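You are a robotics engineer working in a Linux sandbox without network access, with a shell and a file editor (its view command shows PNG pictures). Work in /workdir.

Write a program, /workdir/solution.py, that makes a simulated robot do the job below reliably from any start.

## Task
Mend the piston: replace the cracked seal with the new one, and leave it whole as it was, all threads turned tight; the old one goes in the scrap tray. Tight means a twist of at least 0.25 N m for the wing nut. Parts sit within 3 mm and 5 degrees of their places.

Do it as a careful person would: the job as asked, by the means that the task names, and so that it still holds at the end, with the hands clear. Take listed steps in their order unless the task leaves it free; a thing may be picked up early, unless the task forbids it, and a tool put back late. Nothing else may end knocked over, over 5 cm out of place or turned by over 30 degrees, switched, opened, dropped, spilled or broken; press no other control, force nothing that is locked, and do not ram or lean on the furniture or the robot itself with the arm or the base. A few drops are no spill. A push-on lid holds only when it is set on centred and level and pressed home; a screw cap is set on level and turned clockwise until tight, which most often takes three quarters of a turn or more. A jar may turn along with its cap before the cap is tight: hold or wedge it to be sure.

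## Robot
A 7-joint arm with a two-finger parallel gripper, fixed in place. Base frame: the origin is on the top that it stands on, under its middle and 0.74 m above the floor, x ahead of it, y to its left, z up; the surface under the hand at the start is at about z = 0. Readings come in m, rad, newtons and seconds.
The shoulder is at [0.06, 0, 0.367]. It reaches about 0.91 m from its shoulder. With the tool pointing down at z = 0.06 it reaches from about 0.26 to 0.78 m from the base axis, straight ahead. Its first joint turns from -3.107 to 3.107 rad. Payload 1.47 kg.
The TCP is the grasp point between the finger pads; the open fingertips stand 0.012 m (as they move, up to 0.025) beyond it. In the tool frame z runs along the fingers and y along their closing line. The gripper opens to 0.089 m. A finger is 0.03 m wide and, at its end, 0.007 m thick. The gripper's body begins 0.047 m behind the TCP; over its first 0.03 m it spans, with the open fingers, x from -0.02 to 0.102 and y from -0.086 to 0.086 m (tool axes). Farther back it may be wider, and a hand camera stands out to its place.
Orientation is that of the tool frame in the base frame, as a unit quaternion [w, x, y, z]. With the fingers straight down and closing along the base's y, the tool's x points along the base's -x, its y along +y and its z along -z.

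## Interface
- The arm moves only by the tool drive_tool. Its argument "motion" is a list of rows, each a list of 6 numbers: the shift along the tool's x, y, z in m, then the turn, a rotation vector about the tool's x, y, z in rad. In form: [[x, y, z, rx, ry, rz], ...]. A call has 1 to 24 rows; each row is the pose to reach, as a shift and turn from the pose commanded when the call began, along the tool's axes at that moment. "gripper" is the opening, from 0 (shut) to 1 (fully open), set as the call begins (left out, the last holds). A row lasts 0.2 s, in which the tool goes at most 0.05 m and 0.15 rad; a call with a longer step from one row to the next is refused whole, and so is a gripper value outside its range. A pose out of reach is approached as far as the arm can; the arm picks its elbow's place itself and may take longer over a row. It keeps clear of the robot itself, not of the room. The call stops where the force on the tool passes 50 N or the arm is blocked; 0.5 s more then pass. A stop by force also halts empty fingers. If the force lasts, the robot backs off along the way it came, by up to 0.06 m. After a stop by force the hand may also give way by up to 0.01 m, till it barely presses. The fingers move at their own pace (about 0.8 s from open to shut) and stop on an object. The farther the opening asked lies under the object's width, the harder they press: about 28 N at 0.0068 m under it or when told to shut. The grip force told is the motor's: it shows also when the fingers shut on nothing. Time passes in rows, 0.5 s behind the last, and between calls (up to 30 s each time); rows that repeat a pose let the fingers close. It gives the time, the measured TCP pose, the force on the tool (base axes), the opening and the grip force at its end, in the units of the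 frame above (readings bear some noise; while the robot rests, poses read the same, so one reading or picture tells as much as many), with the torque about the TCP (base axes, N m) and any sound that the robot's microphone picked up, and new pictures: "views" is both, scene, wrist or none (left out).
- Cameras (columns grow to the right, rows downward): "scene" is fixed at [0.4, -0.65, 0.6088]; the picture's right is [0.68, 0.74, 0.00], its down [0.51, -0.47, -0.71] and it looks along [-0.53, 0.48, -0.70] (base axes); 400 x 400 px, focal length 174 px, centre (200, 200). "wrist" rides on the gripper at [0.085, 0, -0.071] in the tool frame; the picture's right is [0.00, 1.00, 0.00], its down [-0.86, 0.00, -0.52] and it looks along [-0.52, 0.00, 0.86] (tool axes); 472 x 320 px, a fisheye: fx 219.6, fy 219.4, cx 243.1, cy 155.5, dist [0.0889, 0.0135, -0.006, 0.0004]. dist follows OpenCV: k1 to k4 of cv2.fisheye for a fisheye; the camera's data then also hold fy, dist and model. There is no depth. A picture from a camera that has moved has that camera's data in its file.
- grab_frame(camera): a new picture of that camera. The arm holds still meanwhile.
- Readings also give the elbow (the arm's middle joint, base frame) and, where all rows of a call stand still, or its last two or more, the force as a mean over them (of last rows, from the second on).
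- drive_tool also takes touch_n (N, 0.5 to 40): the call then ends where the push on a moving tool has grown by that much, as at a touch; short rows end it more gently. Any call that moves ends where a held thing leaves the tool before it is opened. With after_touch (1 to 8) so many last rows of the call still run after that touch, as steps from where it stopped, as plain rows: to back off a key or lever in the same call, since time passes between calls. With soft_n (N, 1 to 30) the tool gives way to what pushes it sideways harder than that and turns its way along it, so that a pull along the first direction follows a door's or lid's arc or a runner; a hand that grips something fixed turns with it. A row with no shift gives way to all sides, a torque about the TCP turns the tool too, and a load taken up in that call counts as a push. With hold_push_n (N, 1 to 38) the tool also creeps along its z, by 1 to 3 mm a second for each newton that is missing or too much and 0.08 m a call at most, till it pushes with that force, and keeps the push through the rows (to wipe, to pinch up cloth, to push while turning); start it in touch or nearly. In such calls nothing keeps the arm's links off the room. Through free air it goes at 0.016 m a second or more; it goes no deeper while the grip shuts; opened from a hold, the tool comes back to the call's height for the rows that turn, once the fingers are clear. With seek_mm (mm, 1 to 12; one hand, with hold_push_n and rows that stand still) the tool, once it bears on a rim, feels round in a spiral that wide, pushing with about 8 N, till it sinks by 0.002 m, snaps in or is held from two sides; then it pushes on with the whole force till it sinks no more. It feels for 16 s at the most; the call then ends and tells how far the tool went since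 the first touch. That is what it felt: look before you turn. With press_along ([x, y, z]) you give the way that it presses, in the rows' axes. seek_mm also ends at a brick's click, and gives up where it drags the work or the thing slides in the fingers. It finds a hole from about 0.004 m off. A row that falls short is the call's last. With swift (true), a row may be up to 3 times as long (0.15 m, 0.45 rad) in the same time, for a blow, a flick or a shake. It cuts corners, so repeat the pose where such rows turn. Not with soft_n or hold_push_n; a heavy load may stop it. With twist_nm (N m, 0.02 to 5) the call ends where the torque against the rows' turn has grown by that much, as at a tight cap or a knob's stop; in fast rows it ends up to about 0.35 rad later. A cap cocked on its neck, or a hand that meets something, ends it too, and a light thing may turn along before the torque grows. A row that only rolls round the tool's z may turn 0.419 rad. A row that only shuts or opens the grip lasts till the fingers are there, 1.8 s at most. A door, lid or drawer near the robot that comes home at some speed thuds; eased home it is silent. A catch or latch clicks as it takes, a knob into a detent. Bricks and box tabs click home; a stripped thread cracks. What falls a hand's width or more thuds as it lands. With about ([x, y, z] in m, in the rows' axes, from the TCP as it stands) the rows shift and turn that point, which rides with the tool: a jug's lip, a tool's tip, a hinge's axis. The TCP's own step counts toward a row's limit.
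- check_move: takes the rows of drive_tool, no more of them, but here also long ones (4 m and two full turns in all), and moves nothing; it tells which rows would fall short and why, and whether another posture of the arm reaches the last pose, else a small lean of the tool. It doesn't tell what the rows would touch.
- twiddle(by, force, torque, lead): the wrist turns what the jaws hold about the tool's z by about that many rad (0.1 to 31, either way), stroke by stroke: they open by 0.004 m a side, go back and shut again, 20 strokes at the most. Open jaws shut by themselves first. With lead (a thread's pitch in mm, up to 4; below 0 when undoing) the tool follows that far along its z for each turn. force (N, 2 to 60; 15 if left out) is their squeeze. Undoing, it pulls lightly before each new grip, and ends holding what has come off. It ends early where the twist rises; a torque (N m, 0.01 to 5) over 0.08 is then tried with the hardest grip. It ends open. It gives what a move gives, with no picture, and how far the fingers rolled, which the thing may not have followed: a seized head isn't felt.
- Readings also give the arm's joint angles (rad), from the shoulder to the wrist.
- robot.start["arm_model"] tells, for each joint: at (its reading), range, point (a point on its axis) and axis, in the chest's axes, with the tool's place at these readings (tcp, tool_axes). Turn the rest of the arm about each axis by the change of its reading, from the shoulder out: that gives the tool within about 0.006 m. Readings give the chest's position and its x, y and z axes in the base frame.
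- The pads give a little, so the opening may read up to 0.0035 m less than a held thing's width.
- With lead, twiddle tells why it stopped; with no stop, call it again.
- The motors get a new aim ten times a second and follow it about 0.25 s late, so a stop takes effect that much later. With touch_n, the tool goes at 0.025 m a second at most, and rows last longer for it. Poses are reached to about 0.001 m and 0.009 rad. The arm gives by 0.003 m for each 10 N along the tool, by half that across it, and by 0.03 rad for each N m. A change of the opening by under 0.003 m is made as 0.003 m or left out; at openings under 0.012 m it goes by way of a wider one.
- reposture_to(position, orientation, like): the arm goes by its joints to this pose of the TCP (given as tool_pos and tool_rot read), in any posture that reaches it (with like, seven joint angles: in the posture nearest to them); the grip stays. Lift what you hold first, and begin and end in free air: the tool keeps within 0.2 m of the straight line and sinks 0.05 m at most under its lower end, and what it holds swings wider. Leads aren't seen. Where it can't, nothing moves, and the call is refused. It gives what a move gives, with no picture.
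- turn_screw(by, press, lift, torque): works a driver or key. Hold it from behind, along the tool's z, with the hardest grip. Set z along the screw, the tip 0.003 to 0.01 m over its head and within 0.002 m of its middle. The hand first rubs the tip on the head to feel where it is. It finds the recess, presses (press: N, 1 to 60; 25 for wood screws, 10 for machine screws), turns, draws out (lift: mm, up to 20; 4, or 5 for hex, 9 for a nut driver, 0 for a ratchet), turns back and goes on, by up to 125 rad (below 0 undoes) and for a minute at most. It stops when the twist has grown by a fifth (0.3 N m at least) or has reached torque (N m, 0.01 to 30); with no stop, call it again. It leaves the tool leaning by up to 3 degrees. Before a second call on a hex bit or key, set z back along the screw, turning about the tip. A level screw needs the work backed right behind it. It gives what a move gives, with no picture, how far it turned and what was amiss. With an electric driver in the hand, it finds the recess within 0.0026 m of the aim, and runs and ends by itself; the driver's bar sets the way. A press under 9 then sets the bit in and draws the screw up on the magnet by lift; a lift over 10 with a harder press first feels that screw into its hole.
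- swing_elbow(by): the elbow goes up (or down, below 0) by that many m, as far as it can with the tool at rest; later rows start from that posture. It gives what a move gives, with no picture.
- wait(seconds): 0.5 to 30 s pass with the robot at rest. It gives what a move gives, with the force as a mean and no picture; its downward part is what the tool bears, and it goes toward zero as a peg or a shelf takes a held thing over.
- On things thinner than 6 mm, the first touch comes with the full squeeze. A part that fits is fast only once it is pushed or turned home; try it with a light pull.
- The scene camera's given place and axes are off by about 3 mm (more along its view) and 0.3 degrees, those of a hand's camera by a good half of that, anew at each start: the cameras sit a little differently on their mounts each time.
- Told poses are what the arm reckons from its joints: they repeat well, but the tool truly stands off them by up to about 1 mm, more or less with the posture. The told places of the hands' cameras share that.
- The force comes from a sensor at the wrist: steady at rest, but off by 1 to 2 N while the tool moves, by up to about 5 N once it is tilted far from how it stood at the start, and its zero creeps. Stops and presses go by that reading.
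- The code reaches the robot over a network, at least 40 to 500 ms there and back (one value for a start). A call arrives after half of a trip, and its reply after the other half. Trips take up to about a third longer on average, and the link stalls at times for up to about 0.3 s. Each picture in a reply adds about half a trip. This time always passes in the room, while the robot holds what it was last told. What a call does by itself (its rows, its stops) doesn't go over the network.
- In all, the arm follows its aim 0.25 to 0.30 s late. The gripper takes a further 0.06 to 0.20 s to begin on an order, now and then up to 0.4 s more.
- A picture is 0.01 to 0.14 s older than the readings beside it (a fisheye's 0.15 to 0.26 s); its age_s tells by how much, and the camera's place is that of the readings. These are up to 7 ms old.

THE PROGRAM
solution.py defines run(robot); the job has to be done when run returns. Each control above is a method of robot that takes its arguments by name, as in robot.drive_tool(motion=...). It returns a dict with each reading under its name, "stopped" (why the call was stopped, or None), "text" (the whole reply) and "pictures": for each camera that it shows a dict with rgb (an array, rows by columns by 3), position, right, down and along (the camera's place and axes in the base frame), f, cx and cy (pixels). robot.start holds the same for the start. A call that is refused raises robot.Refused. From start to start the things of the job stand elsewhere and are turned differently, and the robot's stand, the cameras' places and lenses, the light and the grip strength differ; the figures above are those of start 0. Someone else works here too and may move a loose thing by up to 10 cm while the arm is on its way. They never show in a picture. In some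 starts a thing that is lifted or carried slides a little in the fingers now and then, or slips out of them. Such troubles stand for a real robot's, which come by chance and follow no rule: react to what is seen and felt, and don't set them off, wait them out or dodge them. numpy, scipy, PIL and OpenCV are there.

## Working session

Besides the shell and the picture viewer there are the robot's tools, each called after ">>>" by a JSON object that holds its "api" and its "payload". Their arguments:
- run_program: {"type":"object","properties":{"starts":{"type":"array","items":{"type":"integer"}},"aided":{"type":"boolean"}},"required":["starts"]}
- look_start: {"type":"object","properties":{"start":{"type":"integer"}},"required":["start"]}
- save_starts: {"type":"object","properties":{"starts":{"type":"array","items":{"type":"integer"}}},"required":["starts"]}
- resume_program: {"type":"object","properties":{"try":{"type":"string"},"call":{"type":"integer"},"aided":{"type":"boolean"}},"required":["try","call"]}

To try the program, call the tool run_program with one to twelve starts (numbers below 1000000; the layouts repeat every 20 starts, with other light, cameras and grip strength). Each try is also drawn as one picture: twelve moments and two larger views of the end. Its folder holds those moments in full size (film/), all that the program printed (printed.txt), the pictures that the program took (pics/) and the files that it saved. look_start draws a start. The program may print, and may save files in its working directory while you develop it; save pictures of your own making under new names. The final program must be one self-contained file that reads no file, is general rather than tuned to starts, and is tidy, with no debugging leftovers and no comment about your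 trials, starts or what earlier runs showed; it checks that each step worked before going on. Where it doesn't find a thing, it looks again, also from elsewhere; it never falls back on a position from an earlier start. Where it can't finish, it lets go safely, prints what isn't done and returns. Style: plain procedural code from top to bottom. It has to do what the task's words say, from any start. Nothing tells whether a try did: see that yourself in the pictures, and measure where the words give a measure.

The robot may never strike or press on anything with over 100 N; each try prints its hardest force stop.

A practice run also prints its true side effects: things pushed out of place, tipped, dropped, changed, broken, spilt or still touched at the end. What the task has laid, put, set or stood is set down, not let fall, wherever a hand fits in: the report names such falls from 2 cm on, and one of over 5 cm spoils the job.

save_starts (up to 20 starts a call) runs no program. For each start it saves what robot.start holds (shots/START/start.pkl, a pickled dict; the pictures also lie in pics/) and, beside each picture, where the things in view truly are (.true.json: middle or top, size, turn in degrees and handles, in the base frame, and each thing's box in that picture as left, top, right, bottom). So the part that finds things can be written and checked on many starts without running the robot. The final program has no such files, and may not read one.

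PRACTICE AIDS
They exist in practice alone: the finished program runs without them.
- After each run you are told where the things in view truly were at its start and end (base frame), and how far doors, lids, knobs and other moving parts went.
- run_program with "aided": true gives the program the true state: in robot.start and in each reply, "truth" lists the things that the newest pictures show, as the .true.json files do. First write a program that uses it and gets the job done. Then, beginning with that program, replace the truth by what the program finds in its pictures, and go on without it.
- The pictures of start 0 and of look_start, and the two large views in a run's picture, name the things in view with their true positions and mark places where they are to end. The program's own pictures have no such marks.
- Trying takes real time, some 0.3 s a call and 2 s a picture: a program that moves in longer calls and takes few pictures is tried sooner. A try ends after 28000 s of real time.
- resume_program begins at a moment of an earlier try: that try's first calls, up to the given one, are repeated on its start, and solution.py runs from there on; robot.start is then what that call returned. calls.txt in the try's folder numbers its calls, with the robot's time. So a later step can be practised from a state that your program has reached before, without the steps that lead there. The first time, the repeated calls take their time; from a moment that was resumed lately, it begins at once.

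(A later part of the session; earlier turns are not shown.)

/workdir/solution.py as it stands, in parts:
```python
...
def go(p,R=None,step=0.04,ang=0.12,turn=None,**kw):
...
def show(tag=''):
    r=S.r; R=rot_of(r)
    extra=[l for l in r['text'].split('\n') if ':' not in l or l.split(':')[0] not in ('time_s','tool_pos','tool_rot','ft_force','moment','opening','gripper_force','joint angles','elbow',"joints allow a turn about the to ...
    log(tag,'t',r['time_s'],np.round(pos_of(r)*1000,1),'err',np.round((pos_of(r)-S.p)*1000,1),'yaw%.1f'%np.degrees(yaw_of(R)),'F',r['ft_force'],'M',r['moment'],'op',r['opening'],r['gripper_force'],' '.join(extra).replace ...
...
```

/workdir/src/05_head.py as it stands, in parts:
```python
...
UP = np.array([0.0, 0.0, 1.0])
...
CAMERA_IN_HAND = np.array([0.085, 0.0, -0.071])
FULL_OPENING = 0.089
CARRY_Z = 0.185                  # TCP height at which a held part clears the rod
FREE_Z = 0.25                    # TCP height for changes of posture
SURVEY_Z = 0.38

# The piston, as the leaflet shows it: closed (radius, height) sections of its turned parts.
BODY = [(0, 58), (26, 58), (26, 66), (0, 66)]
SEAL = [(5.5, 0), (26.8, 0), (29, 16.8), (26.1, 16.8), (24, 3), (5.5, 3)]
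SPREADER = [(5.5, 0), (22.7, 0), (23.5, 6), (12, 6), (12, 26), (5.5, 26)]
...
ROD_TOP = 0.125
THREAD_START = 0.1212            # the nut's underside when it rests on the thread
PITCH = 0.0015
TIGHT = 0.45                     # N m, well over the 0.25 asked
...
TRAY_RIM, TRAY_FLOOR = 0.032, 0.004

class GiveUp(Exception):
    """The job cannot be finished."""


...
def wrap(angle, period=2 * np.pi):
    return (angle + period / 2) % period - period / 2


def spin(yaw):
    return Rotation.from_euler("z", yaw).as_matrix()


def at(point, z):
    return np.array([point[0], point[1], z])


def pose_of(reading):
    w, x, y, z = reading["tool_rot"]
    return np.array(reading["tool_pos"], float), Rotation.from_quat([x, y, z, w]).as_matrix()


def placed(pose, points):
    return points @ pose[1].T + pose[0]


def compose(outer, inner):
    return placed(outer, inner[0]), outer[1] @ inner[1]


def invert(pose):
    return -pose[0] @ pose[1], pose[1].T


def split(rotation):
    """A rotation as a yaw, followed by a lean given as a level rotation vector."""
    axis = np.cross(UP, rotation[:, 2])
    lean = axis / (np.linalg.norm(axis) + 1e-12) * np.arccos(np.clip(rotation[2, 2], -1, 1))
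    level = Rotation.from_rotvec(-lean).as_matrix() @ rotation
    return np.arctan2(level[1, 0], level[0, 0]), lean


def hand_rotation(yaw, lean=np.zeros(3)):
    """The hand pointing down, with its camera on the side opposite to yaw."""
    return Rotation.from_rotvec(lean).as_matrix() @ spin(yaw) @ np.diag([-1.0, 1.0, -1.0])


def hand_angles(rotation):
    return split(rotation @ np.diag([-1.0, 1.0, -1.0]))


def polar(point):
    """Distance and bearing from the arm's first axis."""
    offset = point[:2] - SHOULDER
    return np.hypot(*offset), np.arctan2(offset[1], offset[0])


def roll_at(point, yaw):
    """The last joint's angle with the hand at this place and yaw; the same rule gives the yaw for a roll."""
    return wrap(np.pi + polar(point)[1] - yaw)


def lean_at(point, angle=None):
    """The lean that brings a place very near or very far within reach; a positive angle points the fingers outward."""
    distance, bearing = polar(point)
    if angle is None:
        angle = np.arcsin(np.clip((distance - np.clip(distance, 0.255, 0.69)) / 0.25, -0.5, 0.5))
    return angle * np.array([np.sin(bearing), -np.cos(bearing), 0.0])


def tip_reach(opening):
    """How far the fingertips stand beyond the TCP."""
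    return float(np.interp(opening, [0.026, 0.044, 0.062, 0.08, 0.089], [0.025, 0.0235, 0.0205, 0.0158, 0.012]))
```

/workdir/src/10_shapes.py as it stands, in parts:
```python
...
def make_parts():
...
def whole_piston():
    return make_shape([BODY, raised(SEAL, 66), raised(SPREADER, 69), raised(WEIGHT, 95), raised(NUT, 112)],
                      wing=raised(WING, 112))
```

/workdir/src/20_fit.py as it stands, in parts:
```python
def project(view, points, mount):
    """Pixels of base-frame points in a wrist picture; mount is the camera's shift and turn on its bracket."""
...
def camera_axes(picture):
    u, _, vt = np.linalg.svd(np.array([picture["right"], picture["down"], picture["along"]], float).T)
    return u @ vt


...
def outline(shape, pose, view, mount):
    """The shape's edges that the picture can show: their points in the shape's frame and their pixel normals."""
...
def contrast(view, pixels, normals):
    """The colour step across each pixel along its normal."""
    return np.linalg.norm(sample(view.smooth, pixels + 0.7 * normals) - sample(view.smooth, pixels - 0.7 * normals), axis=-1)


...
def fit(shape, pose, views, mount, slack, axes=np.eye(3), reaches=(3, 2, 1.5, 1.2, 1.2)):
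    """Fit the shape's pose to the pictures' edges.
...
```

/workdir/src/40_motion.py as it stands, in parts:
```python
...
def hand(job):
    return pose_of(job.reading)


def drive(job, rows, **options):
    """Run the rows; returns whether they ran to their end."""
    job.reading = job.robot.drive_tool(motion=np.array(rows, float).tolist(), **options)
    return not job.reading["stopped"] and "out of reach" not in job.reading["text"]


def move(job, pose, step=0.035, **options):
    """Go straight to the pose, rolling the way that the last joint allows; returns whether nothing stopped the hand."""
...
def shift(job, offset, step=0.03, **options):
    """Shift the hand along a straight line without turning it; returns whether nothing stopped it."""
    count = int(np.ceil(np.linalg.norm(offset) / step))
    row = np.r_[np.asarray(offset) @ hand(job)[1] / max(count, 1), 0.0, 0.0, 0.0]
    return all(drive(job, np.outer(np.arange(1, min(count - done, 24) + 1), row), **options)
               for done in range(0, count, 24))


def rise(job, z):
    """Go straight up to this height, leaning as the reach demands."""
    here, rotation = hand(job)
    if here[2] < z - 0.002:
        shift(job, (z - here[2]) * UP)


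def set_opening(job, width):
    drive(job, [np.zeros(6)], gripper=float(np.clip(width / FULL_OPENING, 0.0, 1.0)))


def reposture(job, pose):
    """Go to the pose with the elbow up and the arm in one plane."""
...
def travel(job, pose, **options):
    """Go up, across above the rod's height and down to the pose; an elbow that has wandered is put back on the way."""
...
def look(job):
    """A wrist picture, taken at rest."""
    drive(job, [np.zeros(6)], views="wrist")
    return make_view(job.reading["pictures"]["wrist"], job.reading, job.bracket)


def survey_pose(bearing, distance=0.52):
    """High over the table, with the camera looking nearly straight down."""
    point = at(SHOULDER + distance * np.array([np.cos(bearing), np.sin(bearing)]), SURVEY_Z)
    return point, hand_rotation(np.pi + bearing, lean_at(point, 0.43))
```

```bash
cd /workdir; python - <<'EOF_PY'
p='src/05_head.py'; s=open(p).read()
s=s.replace('''class GiveUp(Exception):
    """The job cannot be finished."""
''','''class Setback(Exception):
    """A step did not work."""
''')
s=s.replace('''SURVEY_Z = 0.38
''','''SURVEY_Z = 0.38
HAND_BALLS = np.array([[0, 0.066, -0.065, 0.022], [0, -0.066, -0.065, 0.022], [0, 0.02, -0.1, 0.04],
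                       [0, -0.02, -0.1, 0.04], [0.085, 0, -0.071, 0.026], [0.045, 0, -0.071, 0.026],
                       [-0.045, 0, -0.115, 0.03], [0, 0, -0.2, 0.06]])      # tool x, y, z and radius
''')
open(p,'w').write(s)
EOF_PY
cat >> src/20_fit.py <<'EOF_PY'


def best_guess(shape, poses, view, mount, span, step):
    """Among the poses, each shifted over a level grid, the one whose outline lies best on the picture's edges."""
    ticks = np.arange(-span, span + step / 2, step)
    grid = np.array([[x, y, 0.0] for x in ticks for y in ticks])
    best = (-1.0, poses[0])
    for pose in poses:
        points, normals = outline(shape, pose, view, mount)
        if len(points) < 20:
            continue
        points, normals = points[::2], normals[::2]
        pixels = project(view, placed(pose, points) + grid[:, None], mount)
        steps = contrast(view, pixels, normals) - 0.7 * contrast(view, pixels, normals[:, ::-1] * [1, -1])
        scores = np.tanh(steps / 25).mean(axis=1)
        best = max(best, (scores.max(), (pose[0] + grid[scores.argmax()], pose[1])), key=lambda guess: guess[0])
    return best[1]
EOF_PY
cat > src/50_handle.py <<'EOF_PY'
# ---------------------------------------------------------------- handling a part

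def clearance(obstacles, pose, opening):
    """The least gap between the hand and the obstacles, which are columns given as x, y and height."""
    tip = tip_reach(opening)
    fingers = [[x, side * (opening / 2 + out), tip - back, radius] for x in (-0.009, 0.009) for side in (-1, 1)
               for out, back, radius in ((0.004, 0.005, 0.006), (0.008, 0.03, 0.009))]
    balls = np.vstack([HAND_BALLS, fingers])
    centres = placed(pose, balls[:, :3])
    level = np.linalg.norm(centres[:, None, :2] - obstacles[:, :2], axis=-1)
    return float((np.hypot(level, np.maximum(centres[:, None, 2] - obstacles[:, 2], 0)) - balls[:, 3:]).min())


def yaws_for(point, yaw=0.0, period=None):
    """The yaws that are as good as this one, if the last joint allows them."""
    step = period or np.pi / 12
    yaws = yaw + step * np.arange(round(2 * np.pi / step))
    return yaws[np.abs(roll_at(point, yaws)) < 2.6]


def roomiest(job, poses, opening, without=None):
    """Of these hand poses, one that keeps well clear of things, with the last joint near its middle."""
    things = obstacles(job, without)
    return max(poses, key=lambda pose: min(clearance(things, pose, opening), 0.025)
               - 0.002 * abs(roll_at(pose[0], hand_angles(pose[1])[0])))


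def grip_pose(part, yaw):
    lean = lean_at(part.pose[0])
    tips = part.pose[0] + max(part.top - part.bite, 0.003 + 0.015 * np.linalg.norm(lean)) * UP
    rotation = hand_rotation(yaw, lean)
    return tips - tip_reach(part.width) * rotation[:, 2], rotation


def holds(job, part):
    return abs(job.reading["opening"] - part.width) < 0.004


def on_rod(job, part):
    return np.linalg.norm(part.pose[0][:2] - job.rod[:2]) < 0.003


def refit(job, part, view, span=0.006):
    """Measure the pose of a part that stands about where it is thought to; returns whether it was seen there."""
    turns = np.arange(-0.5, 0.5, 0.2 / part.period) * part.period if part.period else [0.0]
    guess = best_guess(part.shape, [(part.pose[0], spin(turn) @ part.pose[1]) for turn in turns], view, job.mount,
                       span, 0.001)
    pose, _, match = fit(part.shape, guess, [view], job.mount, [0.003, 0.003, 0, 0, 0, 0.1 * bool(part.period)])
    note("refit", part.name, pose[0], np.degrees(split(pose[1])[0]), match)
    if match > MATCH:
        part.pose = pose
    return match > MATCH


def fit_in_hand(job, part, guess):
    """The held part's pose in the tool frame as a new picture shows it: it can slide and swivel between the pads."""
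    view = look(job)
    pose, _, match = fit(part.shape, compose(view.tool, guess), [view], job.mount, [0.003, 0.0002, 0.003, 0, 0.1, 0],
                         axes=view.tool[1], reaches=(6, 4, 3, 2, 1.5, 1.2, 1.2))
    return compose(invert(view.tool), pose), match


def close_on(job, part):
    """Shut the fingers and note how the part lies in them."""
    set_opening(job, 0.0)
    if not holds(job, part):
        raise Setback(f"the fingers did not close on the {part.name}")
    part.in_hand = compose(invert(hand(job)), part.pose)
    part.in_hand[0][1] = 0.0
    part.seen_in_hand, match = fit_in_hand(job, part, part.in_hand)
    note("in hand", part.name, part.in_hand[0], part.seen_in_hand[0] - part.in_hand[0], match)


def check_grip(job, part):
    """Make sure that the part is still held, and follow it if it has slid."""
    if not holds(job, part):
        raise Setback(f"the {part.name} slipped out of the fingers")
    seen, match = fit_in_hand(job, part, part.seen_in_hand)
    slide = compose(seen, invert(part.seen_in_hand))
    note("check", part.name, seen[0] - part.seen_in_hand[0], Rotation.from_matrix(slide[1]).as_rotvec(), match)
    if np.linalg.norm(seen[0] - part.seen_in_hand[0]) > 0.001 or Rotation.from_matrix(slide[1]).magnitude() > 0.04:
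        part.in_hand, part.seen_in_hand = compose(slide, part.in_hand), seen


def hand_for(part, point, yaw):
    """The hand's pose that holds the part upright at this point."""
    return compose((point, spin(yaw)), invert(part.in_hand))


def held_pose(job, part):
    return compose(hand(job), part.in_hand)


def let_go(job, part):
    """Open a little and rise clear."""
    part.pose, part.in_hand = (held_pose(job, part)[0], spin(split(held_pose(job, part)[1])[0])), None
    set_opening(job, part.width + 0.012)
    shift(job, 0.03 * UP, step=0.01)


def choose_grip(job, part):
    yaw = split(part.pose[1])[0]
    if part is job.parts.nut:
        yaws = yaws_for(part.pose[0], yaw, np.pi)
    elif np.linalg.norm(lean_at(part.pose[0])) > 0.05:
        yaws = yaws_for(part.pose[0], polar(part.pose[0])[1], np.pi)
    else:
        yaws = yaws_for(part.pose[0])
    return roomiest(job, [grip_pose(part, yaw) for yaw in yaws], part.width + 0.02, without=part)


def pick_up(job, part):
    """Take the part from the table, after a last look from just above it."""
    for _ in range(4):
        position, rotation = choose_grip(job, part)
        travel(job, (position + 0.05 * UP, rotation), gripper=1.0)
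        if refit(job, part, look(job)):
            break
        rise(job, CARRY_Z)
        find_part(job, part)
    else:
        raise Setback(f"the {part.name} is not where it was seen")
    yaw = hand_angles(rotation)[0]
    if part is job.parts.nut:
        yaw += wrap(split(part.pose[1])[0] - yaw, np.pi)
    position, rotation = grip_pose(part, yaw)
    go(job, (position + 0.025 * UP, rotation), gripper=min(1.0, (part.width + 0.02) / FULL_OPENING))
    if not move(job, (position, rotation), step=0.004, touch_n=5) and hand(job)[0][2] > position[2] + 0.003:
        raise Setback(f"the fingers met something on the way to the {part.name}")
    close_on(job, part)
    rise(job, CARRY_Z)


def lift_off(job, part):
    """Take the part off the rod."""
    position, rotation = choose_grip(job, part)
    travel(job, (at(position, max(position[2] + 0.025, 0.15)), rotation),
           gripper=min(1.0, (part.width + 0.02) / FULL_OPENING))
    if not move(job, (position, rotation), step=0.005, touch_n=5) and hand(job)[0][2] > position[2] + 0.003:
        raise Setback(f"the fingers met something on the way to the {part.name}")
    close_on(job, part)
    if not shift(job, (CARRY_Z - hand(job)[0][2]) * UP, step=0.005, touch_n=12):
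        raise Setback(f"the {part.name} does not come off the rod")


def feel_down(job, part, z, step=0.0007):
    """Lower the held part to this height at most; returns whether it touched something."""
    return not shift(job, (z - held_pose(job, part)[0][2]) * UP, step=step, touch_n=2.5)


def set_down(job, part, point, yaws=None):
    """Set the held part down gently on what lies at this point."""
    yaws = yaws_for(point) if yaws is None else yaws
    offset = split(part.in_hand[1].T @ np.diag([-1.0, 1.0, -1.0]))[0]
    poses = [hand_for(part, point, yaw - offset) for yaw in yaws]
    position, rotation = roomiest(job, poses, part.width + 0.012, without=part)
    yaw = hand_angles(rotation)[0] - offset
    travel(job, (position + 0.03 * UP, rotation))
    check_grip(job, part)
    go(job, hand_for(part, point + 0.007 * UP, yaw), step=0.01)
    touched = feel_down(job, part, point[2] - 0.005)
    note("set down", part.name, touched, held_pose(job, part)[0])
    if not holds(job, part):
        raise Setback(f"the {part.name} slipped out of the fingers")
    let_go(job, part)
    part.pose = (at(part.pose[0], point[2]), part.pose[1])


def find_hole(job, part, yaw, depth):
    """Feel the held part onto the rod's end, trying the middle first and then rings round it."""
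    offsets = [np.zeros(3)] + [spin(a + 400 * r) @ [r, 0, 0] for r in (0.0013, 0.0026) for a in np.arange(6) * np.pi / 3]
    for offset in offsets:
        go(job, hand_for(part, at(job.rod + offset, ROD_TOP + 0.008), yaw), step=0.01)
        check_grip(job, part)
        go(job, hand_for(part, at(job.rod + offset, ROD_TOP + 0.003), yaw), step=0.003)
        touched = feel_down(job, part, ROD_TOP - 0.008, step=0.0005)
        note("probe", part.name, offset, touched, held_pose(job, part)[0] - job.rod)
        if held_pose(job, part)[0][2] < ROD_TOP - depth:
            return
    raise Setback(f"the {part.name} does not go onto the rod")


def put_on_rod(job, part):
    """Slide the held part down the rod to its seat."""
    offset = split(part.in_hand[1].T @ np.diag([-1.0, 1.0, -1.0]))[0]
    yaws = yaws_for(job.rod, job.rod_yaw + offset, part.period)
    position, rotation = roomiest(job, [hand_for(part, at(job.rod, part.seat), yaw - offset) for yaw in yaws],
                                  part.width + 0.012, without=part)
    yaw = hand_angles(rotation)[0] - offset
    travel(job, hand_for(part, at(job.rod, ROD_TOP + 0.025), yaw))
    find_hole(job, part, yaw, 0.005)
    move(job, hand_for(part, at(job.rod, part.seat + 0.005), yaw), step=0.002, touch_n=4)
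    feel_down(job, part, part.seat - 0.004)
    note("seated", part.name, held_pose(job, part)[0] - job.rod, job.reading["ft_force"])
    let_go(job, part)
    part.pose = (at(job.rod, part.seat), part.pose[1])
EOF_PY
cat > src/60_nut.py <<'EOF_PY'
# ---------------------------------------------------------------- the wing nut

def turn_nut(job, angle, step=0.14, **options):
    """Turn the held nut (anticlockwise if positive) and follow its thread; returns whether nothing stopped it."""
    count = int(np.ceil(abs(angle) / step))
    row = -angle / count * np.array([0, 0, PITCH / (2 * np.pi), 0, 0, 1.0])
    before = hand_angles(hand(job)[1])[0]
    done = all(drive(job, np.outer(np.arange(1, min(count - k, 24) + 1), row), **options) for k in range(0, count, 24))
    turned = angle if done else angle / 2 + wrap(hand_angles(hand(job)[1])[0] - before - angle / 2)
    nut = job.parts.nut
    nut.pose = (nut.pose[0] + turned / (2 * np.pi) * PITCH * UP, spin(turned) @ nut.pose[1])
    return done


def regrip_nut(job, roll):
    """Take the nut on the rod by its hub, wings between the pads, with the last joint as near this roll as may be."""
    nut = job.parts.nut
    wanted = roll_at(job.rod, roll)
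    pose = grip_pose(nut, wanted + wrap(split(nut.pose[1])[0] - wanted, np.pi))
    if np.linalg.norm(hand(job)[0] - pose[0]) > 0.01:
        travel(job, (pose[0] + 0.025 * UP, pose[1]), gripper=SWING_OPENING / FULL_OPENING)
    else:
        set_opening(job, SWING_OPENING)
    go(job, pose, step=0.01)
    set_opening(job, 0.0)
    if not holds(job, nut):
        raise Setback("the fingers did not close on the wing nut")


def roll_now(job):
    return roll_at(job.rod, hand_angles(hand(job)[1])[0])


def nut_is_free(job):
    """A light pull tells whether the thread still holds the nut."""
    return shift(job, 0.005 * UP, step=0.0005, touch_n=4)


def unscrew(job):
    nut = job.parts.nut
    for _ in range(24):
        regrip_nut(job, np.pi / 2 - 0.3)
        turn_nut(job, roll_now(job) + np.pi / 2 + 0.3)
        note("undo", nut.pose[0][2], job.reading["opening"], job.reading["moment"], job.reading["joint angles"])
        if nut.pose[0][2] > THREAD_START - PITCH / 2 and nut_is_free(job):
            nut.pose = (at(job.rod, THREAD_START + 0.004), nut.pose[1])
            close_on(job, nut)
            rise(job, CARRY_Z)
            return
    raise Setback("the wing nut does not come off")


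def screw_on(job):
    nut = job.parts.nut
    offset = split(nut.in_hand[1].T @ np.diag([-1.0, 1.0, -1.0]))[0]
    wanted = roll_at(job.rod, -1.1)
    yaw = wanted + wrap(job.rod_yaw + offset - wanted, np.pi) - offset
    travel(job, hand_for(nut, at(job.rod, ROD_TOP + 0.025), yaw))
    find_hole(job, nut, yaw, 0.002)
    nut.pose = (at(job.rod, THREAD_START), spin(yaw))
    turn_nut(job, roll_now(job) - np.pi / 2 - 0.3)
    for stroke in range(20):
        regrip_nut(job, -np.pi / 2 + 0.3)
        ran = turn_nut(job, roll_now(job) - np.pi / 2 - 0.3, step=0.14 if nut.pose[0][2] > nut.seat + PITCH else 0.06,
                       twist_nm=0.1)
        note("do up", nut.pose[0][2], job.reading["opening"], job.reading["moment"], job.reading["ft_force"], ran)
        if stroke == 0 and nut_is_free(job):
            raise Setback("the wing nut has not taken the thread")
        if not ran:
            break
    for _ in range(30):
        if roll_now(job) > 2.5:
            regrip_nut(job, -np.pi / 2 + 0.3)
        turn_nut(job, -0.16, step=0.008, twist_nm=0.2)
        job.reading = job.robot.wait(seconds=0.5)
        note("tight", job.reading["opening"], job.reading["moment"], job.reading["ft_force"])
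        if job.reading["moment"][2] > TIGHT:
            break
    else:
        raise Setback("the wing nut does not get tight")
    nut.in_hand = None
    set_opening(job, SWING_OPENING)
    rise(job, CARRY_Z)
EOF_PY
cat > src/80_aided.py <<'EOF_PY'
import pickle, time, traceback
LOG = open("log.txt", "w", buffering=1)
MATCH = 0.2
SWING_OPENING = 0.064
RECORD = []
TRUTH = {}
TAG = ["start"]


def note(*items):
    def short(x):
        if isinstance(x, np.ndarray): return str(np.round(x * 1000, 1))
        if isinstance(x, float): return "%.4f" % x
        return str(x)
    print(*[short(x) for x in items], file=LOG)


class Spy:
    def __init__(self, robot):
        self.robot, self.start, self.Refused, self.calls = robot, robot.start, robot.Refused, 0
        self.take(robot.start)

    def take(self, r):
        for t in r.get("truth", []):
            if "centre" in t:
                old = TRUTH.get(t["name"])
                TRUTH[t["name"]] = t
                if old and (np.abs(np.array(old["centre"]) - t["centre"]).max() > 0.0015 or abs(old["tilt"] - t["tilt"]) > 1):
                    inhand = (np.array(t["centre"]) - pose_of(r)[0]) @ pose_of(r)[1]
                    note("      truth", t["name"], t["centre"], t["yaw"], t["tilt"], inhand if np.linalg.norm(inhand) < 0.06 else "")
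        if r.get("pictures"):
            RECORD.append((TAG[0], self.calls, {k: v for k, v in r.items() if k != "arm_model"}))

    def __getattr__(self, name):
        def call(**kw):
            r = getattr(self.robot, name)(**kw)
            self.calls += 1
            extra = [l for l in r["text"].split("\n") if l.split(":")[0] not in ('time_s', 'tool_pos', 'tool_rot', 'ft_force', 'moment', 'opening', 'gripper_force', 'joint angles', 'elbow', "joints allow a turn about the tool's z of", 'chest position', 'chest axes', 'mean force')]
            extra = " ".join(extra).replace("the force on the tool changed by as much as was asked; the commanded pose now lies on the row's line, as far along as the tool got", "TOUCH")
            if "tool_pos" in r:
                print("   #%d" % self.calls, name[:5], r["time_s"], np.round(pose_of(r)[0] * 1000, 1), "y%.0f" % np.degrees(hand_angles(pose_of(r)[1])[0]), r["opening"], r["ft_force"], r["moment"][2], extra[:200], file=LOG)
            self.take(r)
            return r
        return call


def true_pose(name):
    t = TRUTH[name]
    return at(t["centre"], t["foot_top_z"][0]), spin(np.radians(t["yaw"]))


def obstacles(job, without=None):
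    out = []
    for name, t in TRUTH.items():
        if name in ("leaflet", "scrap tray") or name not in [p.name for p in vars(job.parts).values()] + ["piston body"]:
            sx, sy, sz = t["size"]
            g = np.array([[x, y, 0] for x in np.linspace(-sx / 2, sx / 2, int(sx / .01) + 2) for y in np.linspace(-sy / 2, sy / 2, int(sy / .01) + 2)])
            h = np.full(len(g), sz)
            if name == "leaflet": h = np.minimum(sz, (g[:, 1] + sy / 2) / 0.65)
            if name == "scrap tray": h = np.where((abs(g[:, 0]) > sx / 2 - .002) | (abs(g[:, 1]) > sy / 2 - .002), sz, -1)
            out.append(np.c_[placed(true_pose(name), g)[:, :2], h][h >= 0])
    g = np.array([[x, y, 0] for x in np.arange(-.045, .046, .01) for y in np.arange(-.033, .034, .011)] + [[s * .06, 0, 0] for s in (-1, 1)])
    out.append(np.c_[placed((job.rod, spin(job.rod_yaw)), g)[:, :2], np.full(len(g), 0.03)])
    if without is None or without.pose is None or not on_rod(job, without) and without.in_hand is None:
        out.append([at(job.rod + spin(a) @ [.028, 0, 0], 0.1) for a in np.arange(12) * np.pi / 6])
    for part in vars(job.parts).values():
        if part is not without and part.pose is not None and part.in_hand is None and not on_rod(job, part):
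            out.append([at(part.pose[0] + spin(a) @ [.026, 0, 0], 0.026) for a in np.arange(12) * np.pi / 6])
    return np.vstack(out)


def find_part(job, part):
    note("FIND", part.name)
    TAG[0] = "find " + part.name
    d, b = polar(job.rod)
    for off in (-0.25, 0.25):
        travel(job, survey_pose(b + off), gripper=1.0)
        look(job)
    part.pose = true_pose(part.name)
    if TRUTH[part.name]["tilt"] > 10:
        raise RuntimeError("tilted")


def parking(job, part):
    things = obstacles(job)
    best = None
    for r in np.arange(0.11, 0.25, 0.02):
        for a in np.arange(24) * np.pi / 12:
            p = job.rod + spin(a) @ [r, 0, 0]
            d, b = polar(p)
            side = (p - job.rod) @ spin(job.rod_yaw0)[:, 1]
            if 0.3 < d < 0.62 and -0.14 < side < 0.0:
                s = min(np.linalg.norm(things[:, :2] - p[:2], axis=1).min(), 0.075) - 0.1 * r
                if best is None or s > best[0]: best = (s, p)
    return best[1]


def attempt(job, part, action):
    for k in range(4):
        try:
            return action()
        except Setback as e:
            note("SETBACK", e)
            print("setback", e)
            if holds(job, part) and job.reading["gripper_force"] > 10: raise
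            TAG[0] = "setback"
            look(job)
            part.in_hand = None
            set_opening(job, FULL_OPENING)
            rise(job, CARRY_Z)
            find_part(job, part)
    raise RuntimeError("too many")


def work(robot):
    start = robot.start
    bracket = (pose_of(start)[1] @ CAMERA_IN_HAND) @ camera_axes(start["pictures"]["wrist"])
    job = SimpleNamespace(robot=robot, reading=start, bracket=bracket, mount=np.zeros(6), parts=make_parts())
    P = job.parts
    rise(job, 0.40)
    b = polar(hand(job)[0])[1]
    TAG[0] = "survey0"
    reposture(job, survey_pose(b)); look(job)
    job.rod, job.rod_yaw = at(true_pose("wing nut")[0], 0), np.radians(TRUTH["wing nut"]["yaw"])
    job.rod_yaw0 = job.rod_yaw
    d, b = polar(job.rod)
    TAG[0] = "survey"
    for off, dist in ((-0.4, 0.5), (-0.2, 0.56), (0, 0.46), (0.2, 0.56), (0.4, 0.5)):
        go(job, survey_pose(b + off, dist)); look(job)
    views = []
    TAG[0] = "stack"
    for roll, z in ((-2.2, 0.21), (-0.75, 0.18), (0.75, 0.21), (2.2, 0.18)):
        go(job, (at(job.rod, z), hand_rotation(roll_at(job.rod, roll)))); views.append(look(job))
    pose = (job.rod, spin(job.rod_yaw))
    for _ in range(2):
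        pose, job.mount, m = fit(whole_piston(), pose, views, job.mount, [.005, .005, 0, 0, 0, .1] + [.002] * 3 + [.003] * 3)
    note("stack", pose[0], np.degrees(split(pose[1])[0]), job.mount, m)
    RECORD.append(("mount", 0, dict(mount=job.mount, bracket=bracket, rod=pose[0])))
    job.rod, job.rod_yaw = pose[0], split(pose[1])[0]
    for part in (P.nut, P.weight, P.spreader, P.old_seal):
        part.pose = (at(job.rod, part.seat), pose[1])
    P.new_seal.pose = true_pose("seal")

    def take(part):
        TAG[0] = "take " + part.name
        if not on_rod(job, part): pick_up(job, part)
        elif part is P.nut: unscrew(job)
        else: lift_off(job, part)
        TAG[0] = "held " + part.name

    def park(part):
        take(part); set_down(job, part, parking(job, part))

    def scrap(part):
        take(part)
        tray = true_pose("scrap tray")
        set_down(job, part, at(tray[0], TRAY_FLOOR), yaws_for(tray[0], split(tray[1])[0] + np.pi / 2, np.pi))

    def fit_back(part):
        take(part)
        screw_on(job) if part is P.nut else put_on_rod(job, part)

    for part, f in [(P.nut, park), (P.weight, park), (P.spreader, park), (P.old_seal, scrap), (P.new_seal, fit_back), (P.spreader, fit_back), (P.weight, fit_back), (P.nut, fit_back)]:
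        note("=====", f.__name__, part.name)
        attempt(job, part, lambda: f(part))
        TAG[0] = "after " + f.__name__ + " " + part.name
        rise(job, max(0.13, part.pose[0][2] + 0.09)); set_opening(job, FULL_OPENING); look(job)
    rise(job, 0.3)
    print("done", time.process_time())


def run(robot):
    try:
        work(Spy(robot))
    except Exception:
        print(traceback.format_exc()[-700:])
    pickle.dump(RECORD, open("record.pkl", "wb"))
EOF_PY
cat > build.sh <<'EOF_PY'
#!/bin/bash
# usage: build.sh file...
out=solution.py; : > $out
for f in "$@"; do cat src/$f.py >> $out; printf '\n\n' >> $out; done
python -c "
s=open('$out').read().rstrip()+'\n'; open('$out','w').write(s); compile(s,'s','exec'); print('built',len(s.splitlines()),'lines')"
EOF_PY
chmod +x build.sh; ./build.sh 05_head 10_shapes 20_fit 40_motion 50_handle 60_nut 80_aided; python -m pyflakes solution.py 2>&1 | head; cd tmp; python -c "
exec(open('../solution.py').read()); P=make_parts(); whole_piston(); print('ok')"
```

```text
built 891 lines
python3.13: No module named pyflakes
ok
```

>>> {"api": "run_program", "payload": {"starts": [0], "aided": true}}

```text
start 0: the program ran to its end; ended at 474 s after 214 calls; force stops 0; side effects: pp cup is still touched; picture: runs/011_start0/film.png
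truly, at the start (base frame, m): piston body middle [0.141, -0.354, 0.059], turned 135.0 degrees; seal middle [0.028, -0.36, 0.009], turned -116.0 degrees; spreader middle [0.141, -0.354, 0.082], turned 135.0 degrees; valve weight middle [0.141, -0.354, 0.104], turned 135.0 degrees; wing nut middle [0.141, -0.354, 0.125], turned 135.0 degrees; cracked seal middle [0.141, -0.354, 0.074], turned 135.0 degrees; scrap tray top [0.222, -0.53, 0.004], turned 138.0 degrees; leaflet middle [-0.103, -0.534, 0.133], turned 124.0 degrees
truly, at the end (base frame, m): piston body middle [0.141, -0.354, 0.059], turned 135.0 degrees; seal middle [0.144, -0.354, 0.135], turned -60.0 degrees; spreader middle [0.364, -0.413, 0.013], turned 150.0 degrees; valve weight middle [0.267, -0.388, 0.009], turned 150.0 degrees; wing nut middle [0.218, -0.274, 0.013], turned 95.0 degrees; cracked seal middle [0.222, -0.529, 0.013], turned 78.0 degrees; scrap tray top [0.222, -0.53, 0.004], turned 138.0 degrees; scrap tray middle [0.222, -0.53, 0.016], turned 138.0 degrees; leaflet middle [-0.103, -0.534, 0.133], turned 124.0 degrees; frog middle [0.255, -0.071, 0.038], turned 147.0 degrees
setback the seal does not go onto the rod
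 part, lambda: f(part))
    ~~~~~~~^^^^^^^^^^^^^^^^^^^^^^^^^^^^
  File "solution.py", line 815, in attempt
    return action()
  File "solution.py", line 879, in <lambda>
    attempt(job, part, lambda: f(part))
                               ~^^^^^^
  File "solution.py", line 875, in fit_back
    screw_on(job) if part is P.nut else put_on_rod(job, part)
                                        ~~~~~~~~~~^^^^^^^^^^^
  File "solution.py", line 622, in put_on_rod
    find_hole(job, part, yaw, 0.005)
    ~~~~~~~~~^^^^^^^^^^^^^^^^^^^^^^^
  File "solution.py", line 611, in find_hole
    raise Setback(f"the {part.name} does not go onto the rod")
<run_path>.Setback: the seal does not go onto the rod
```

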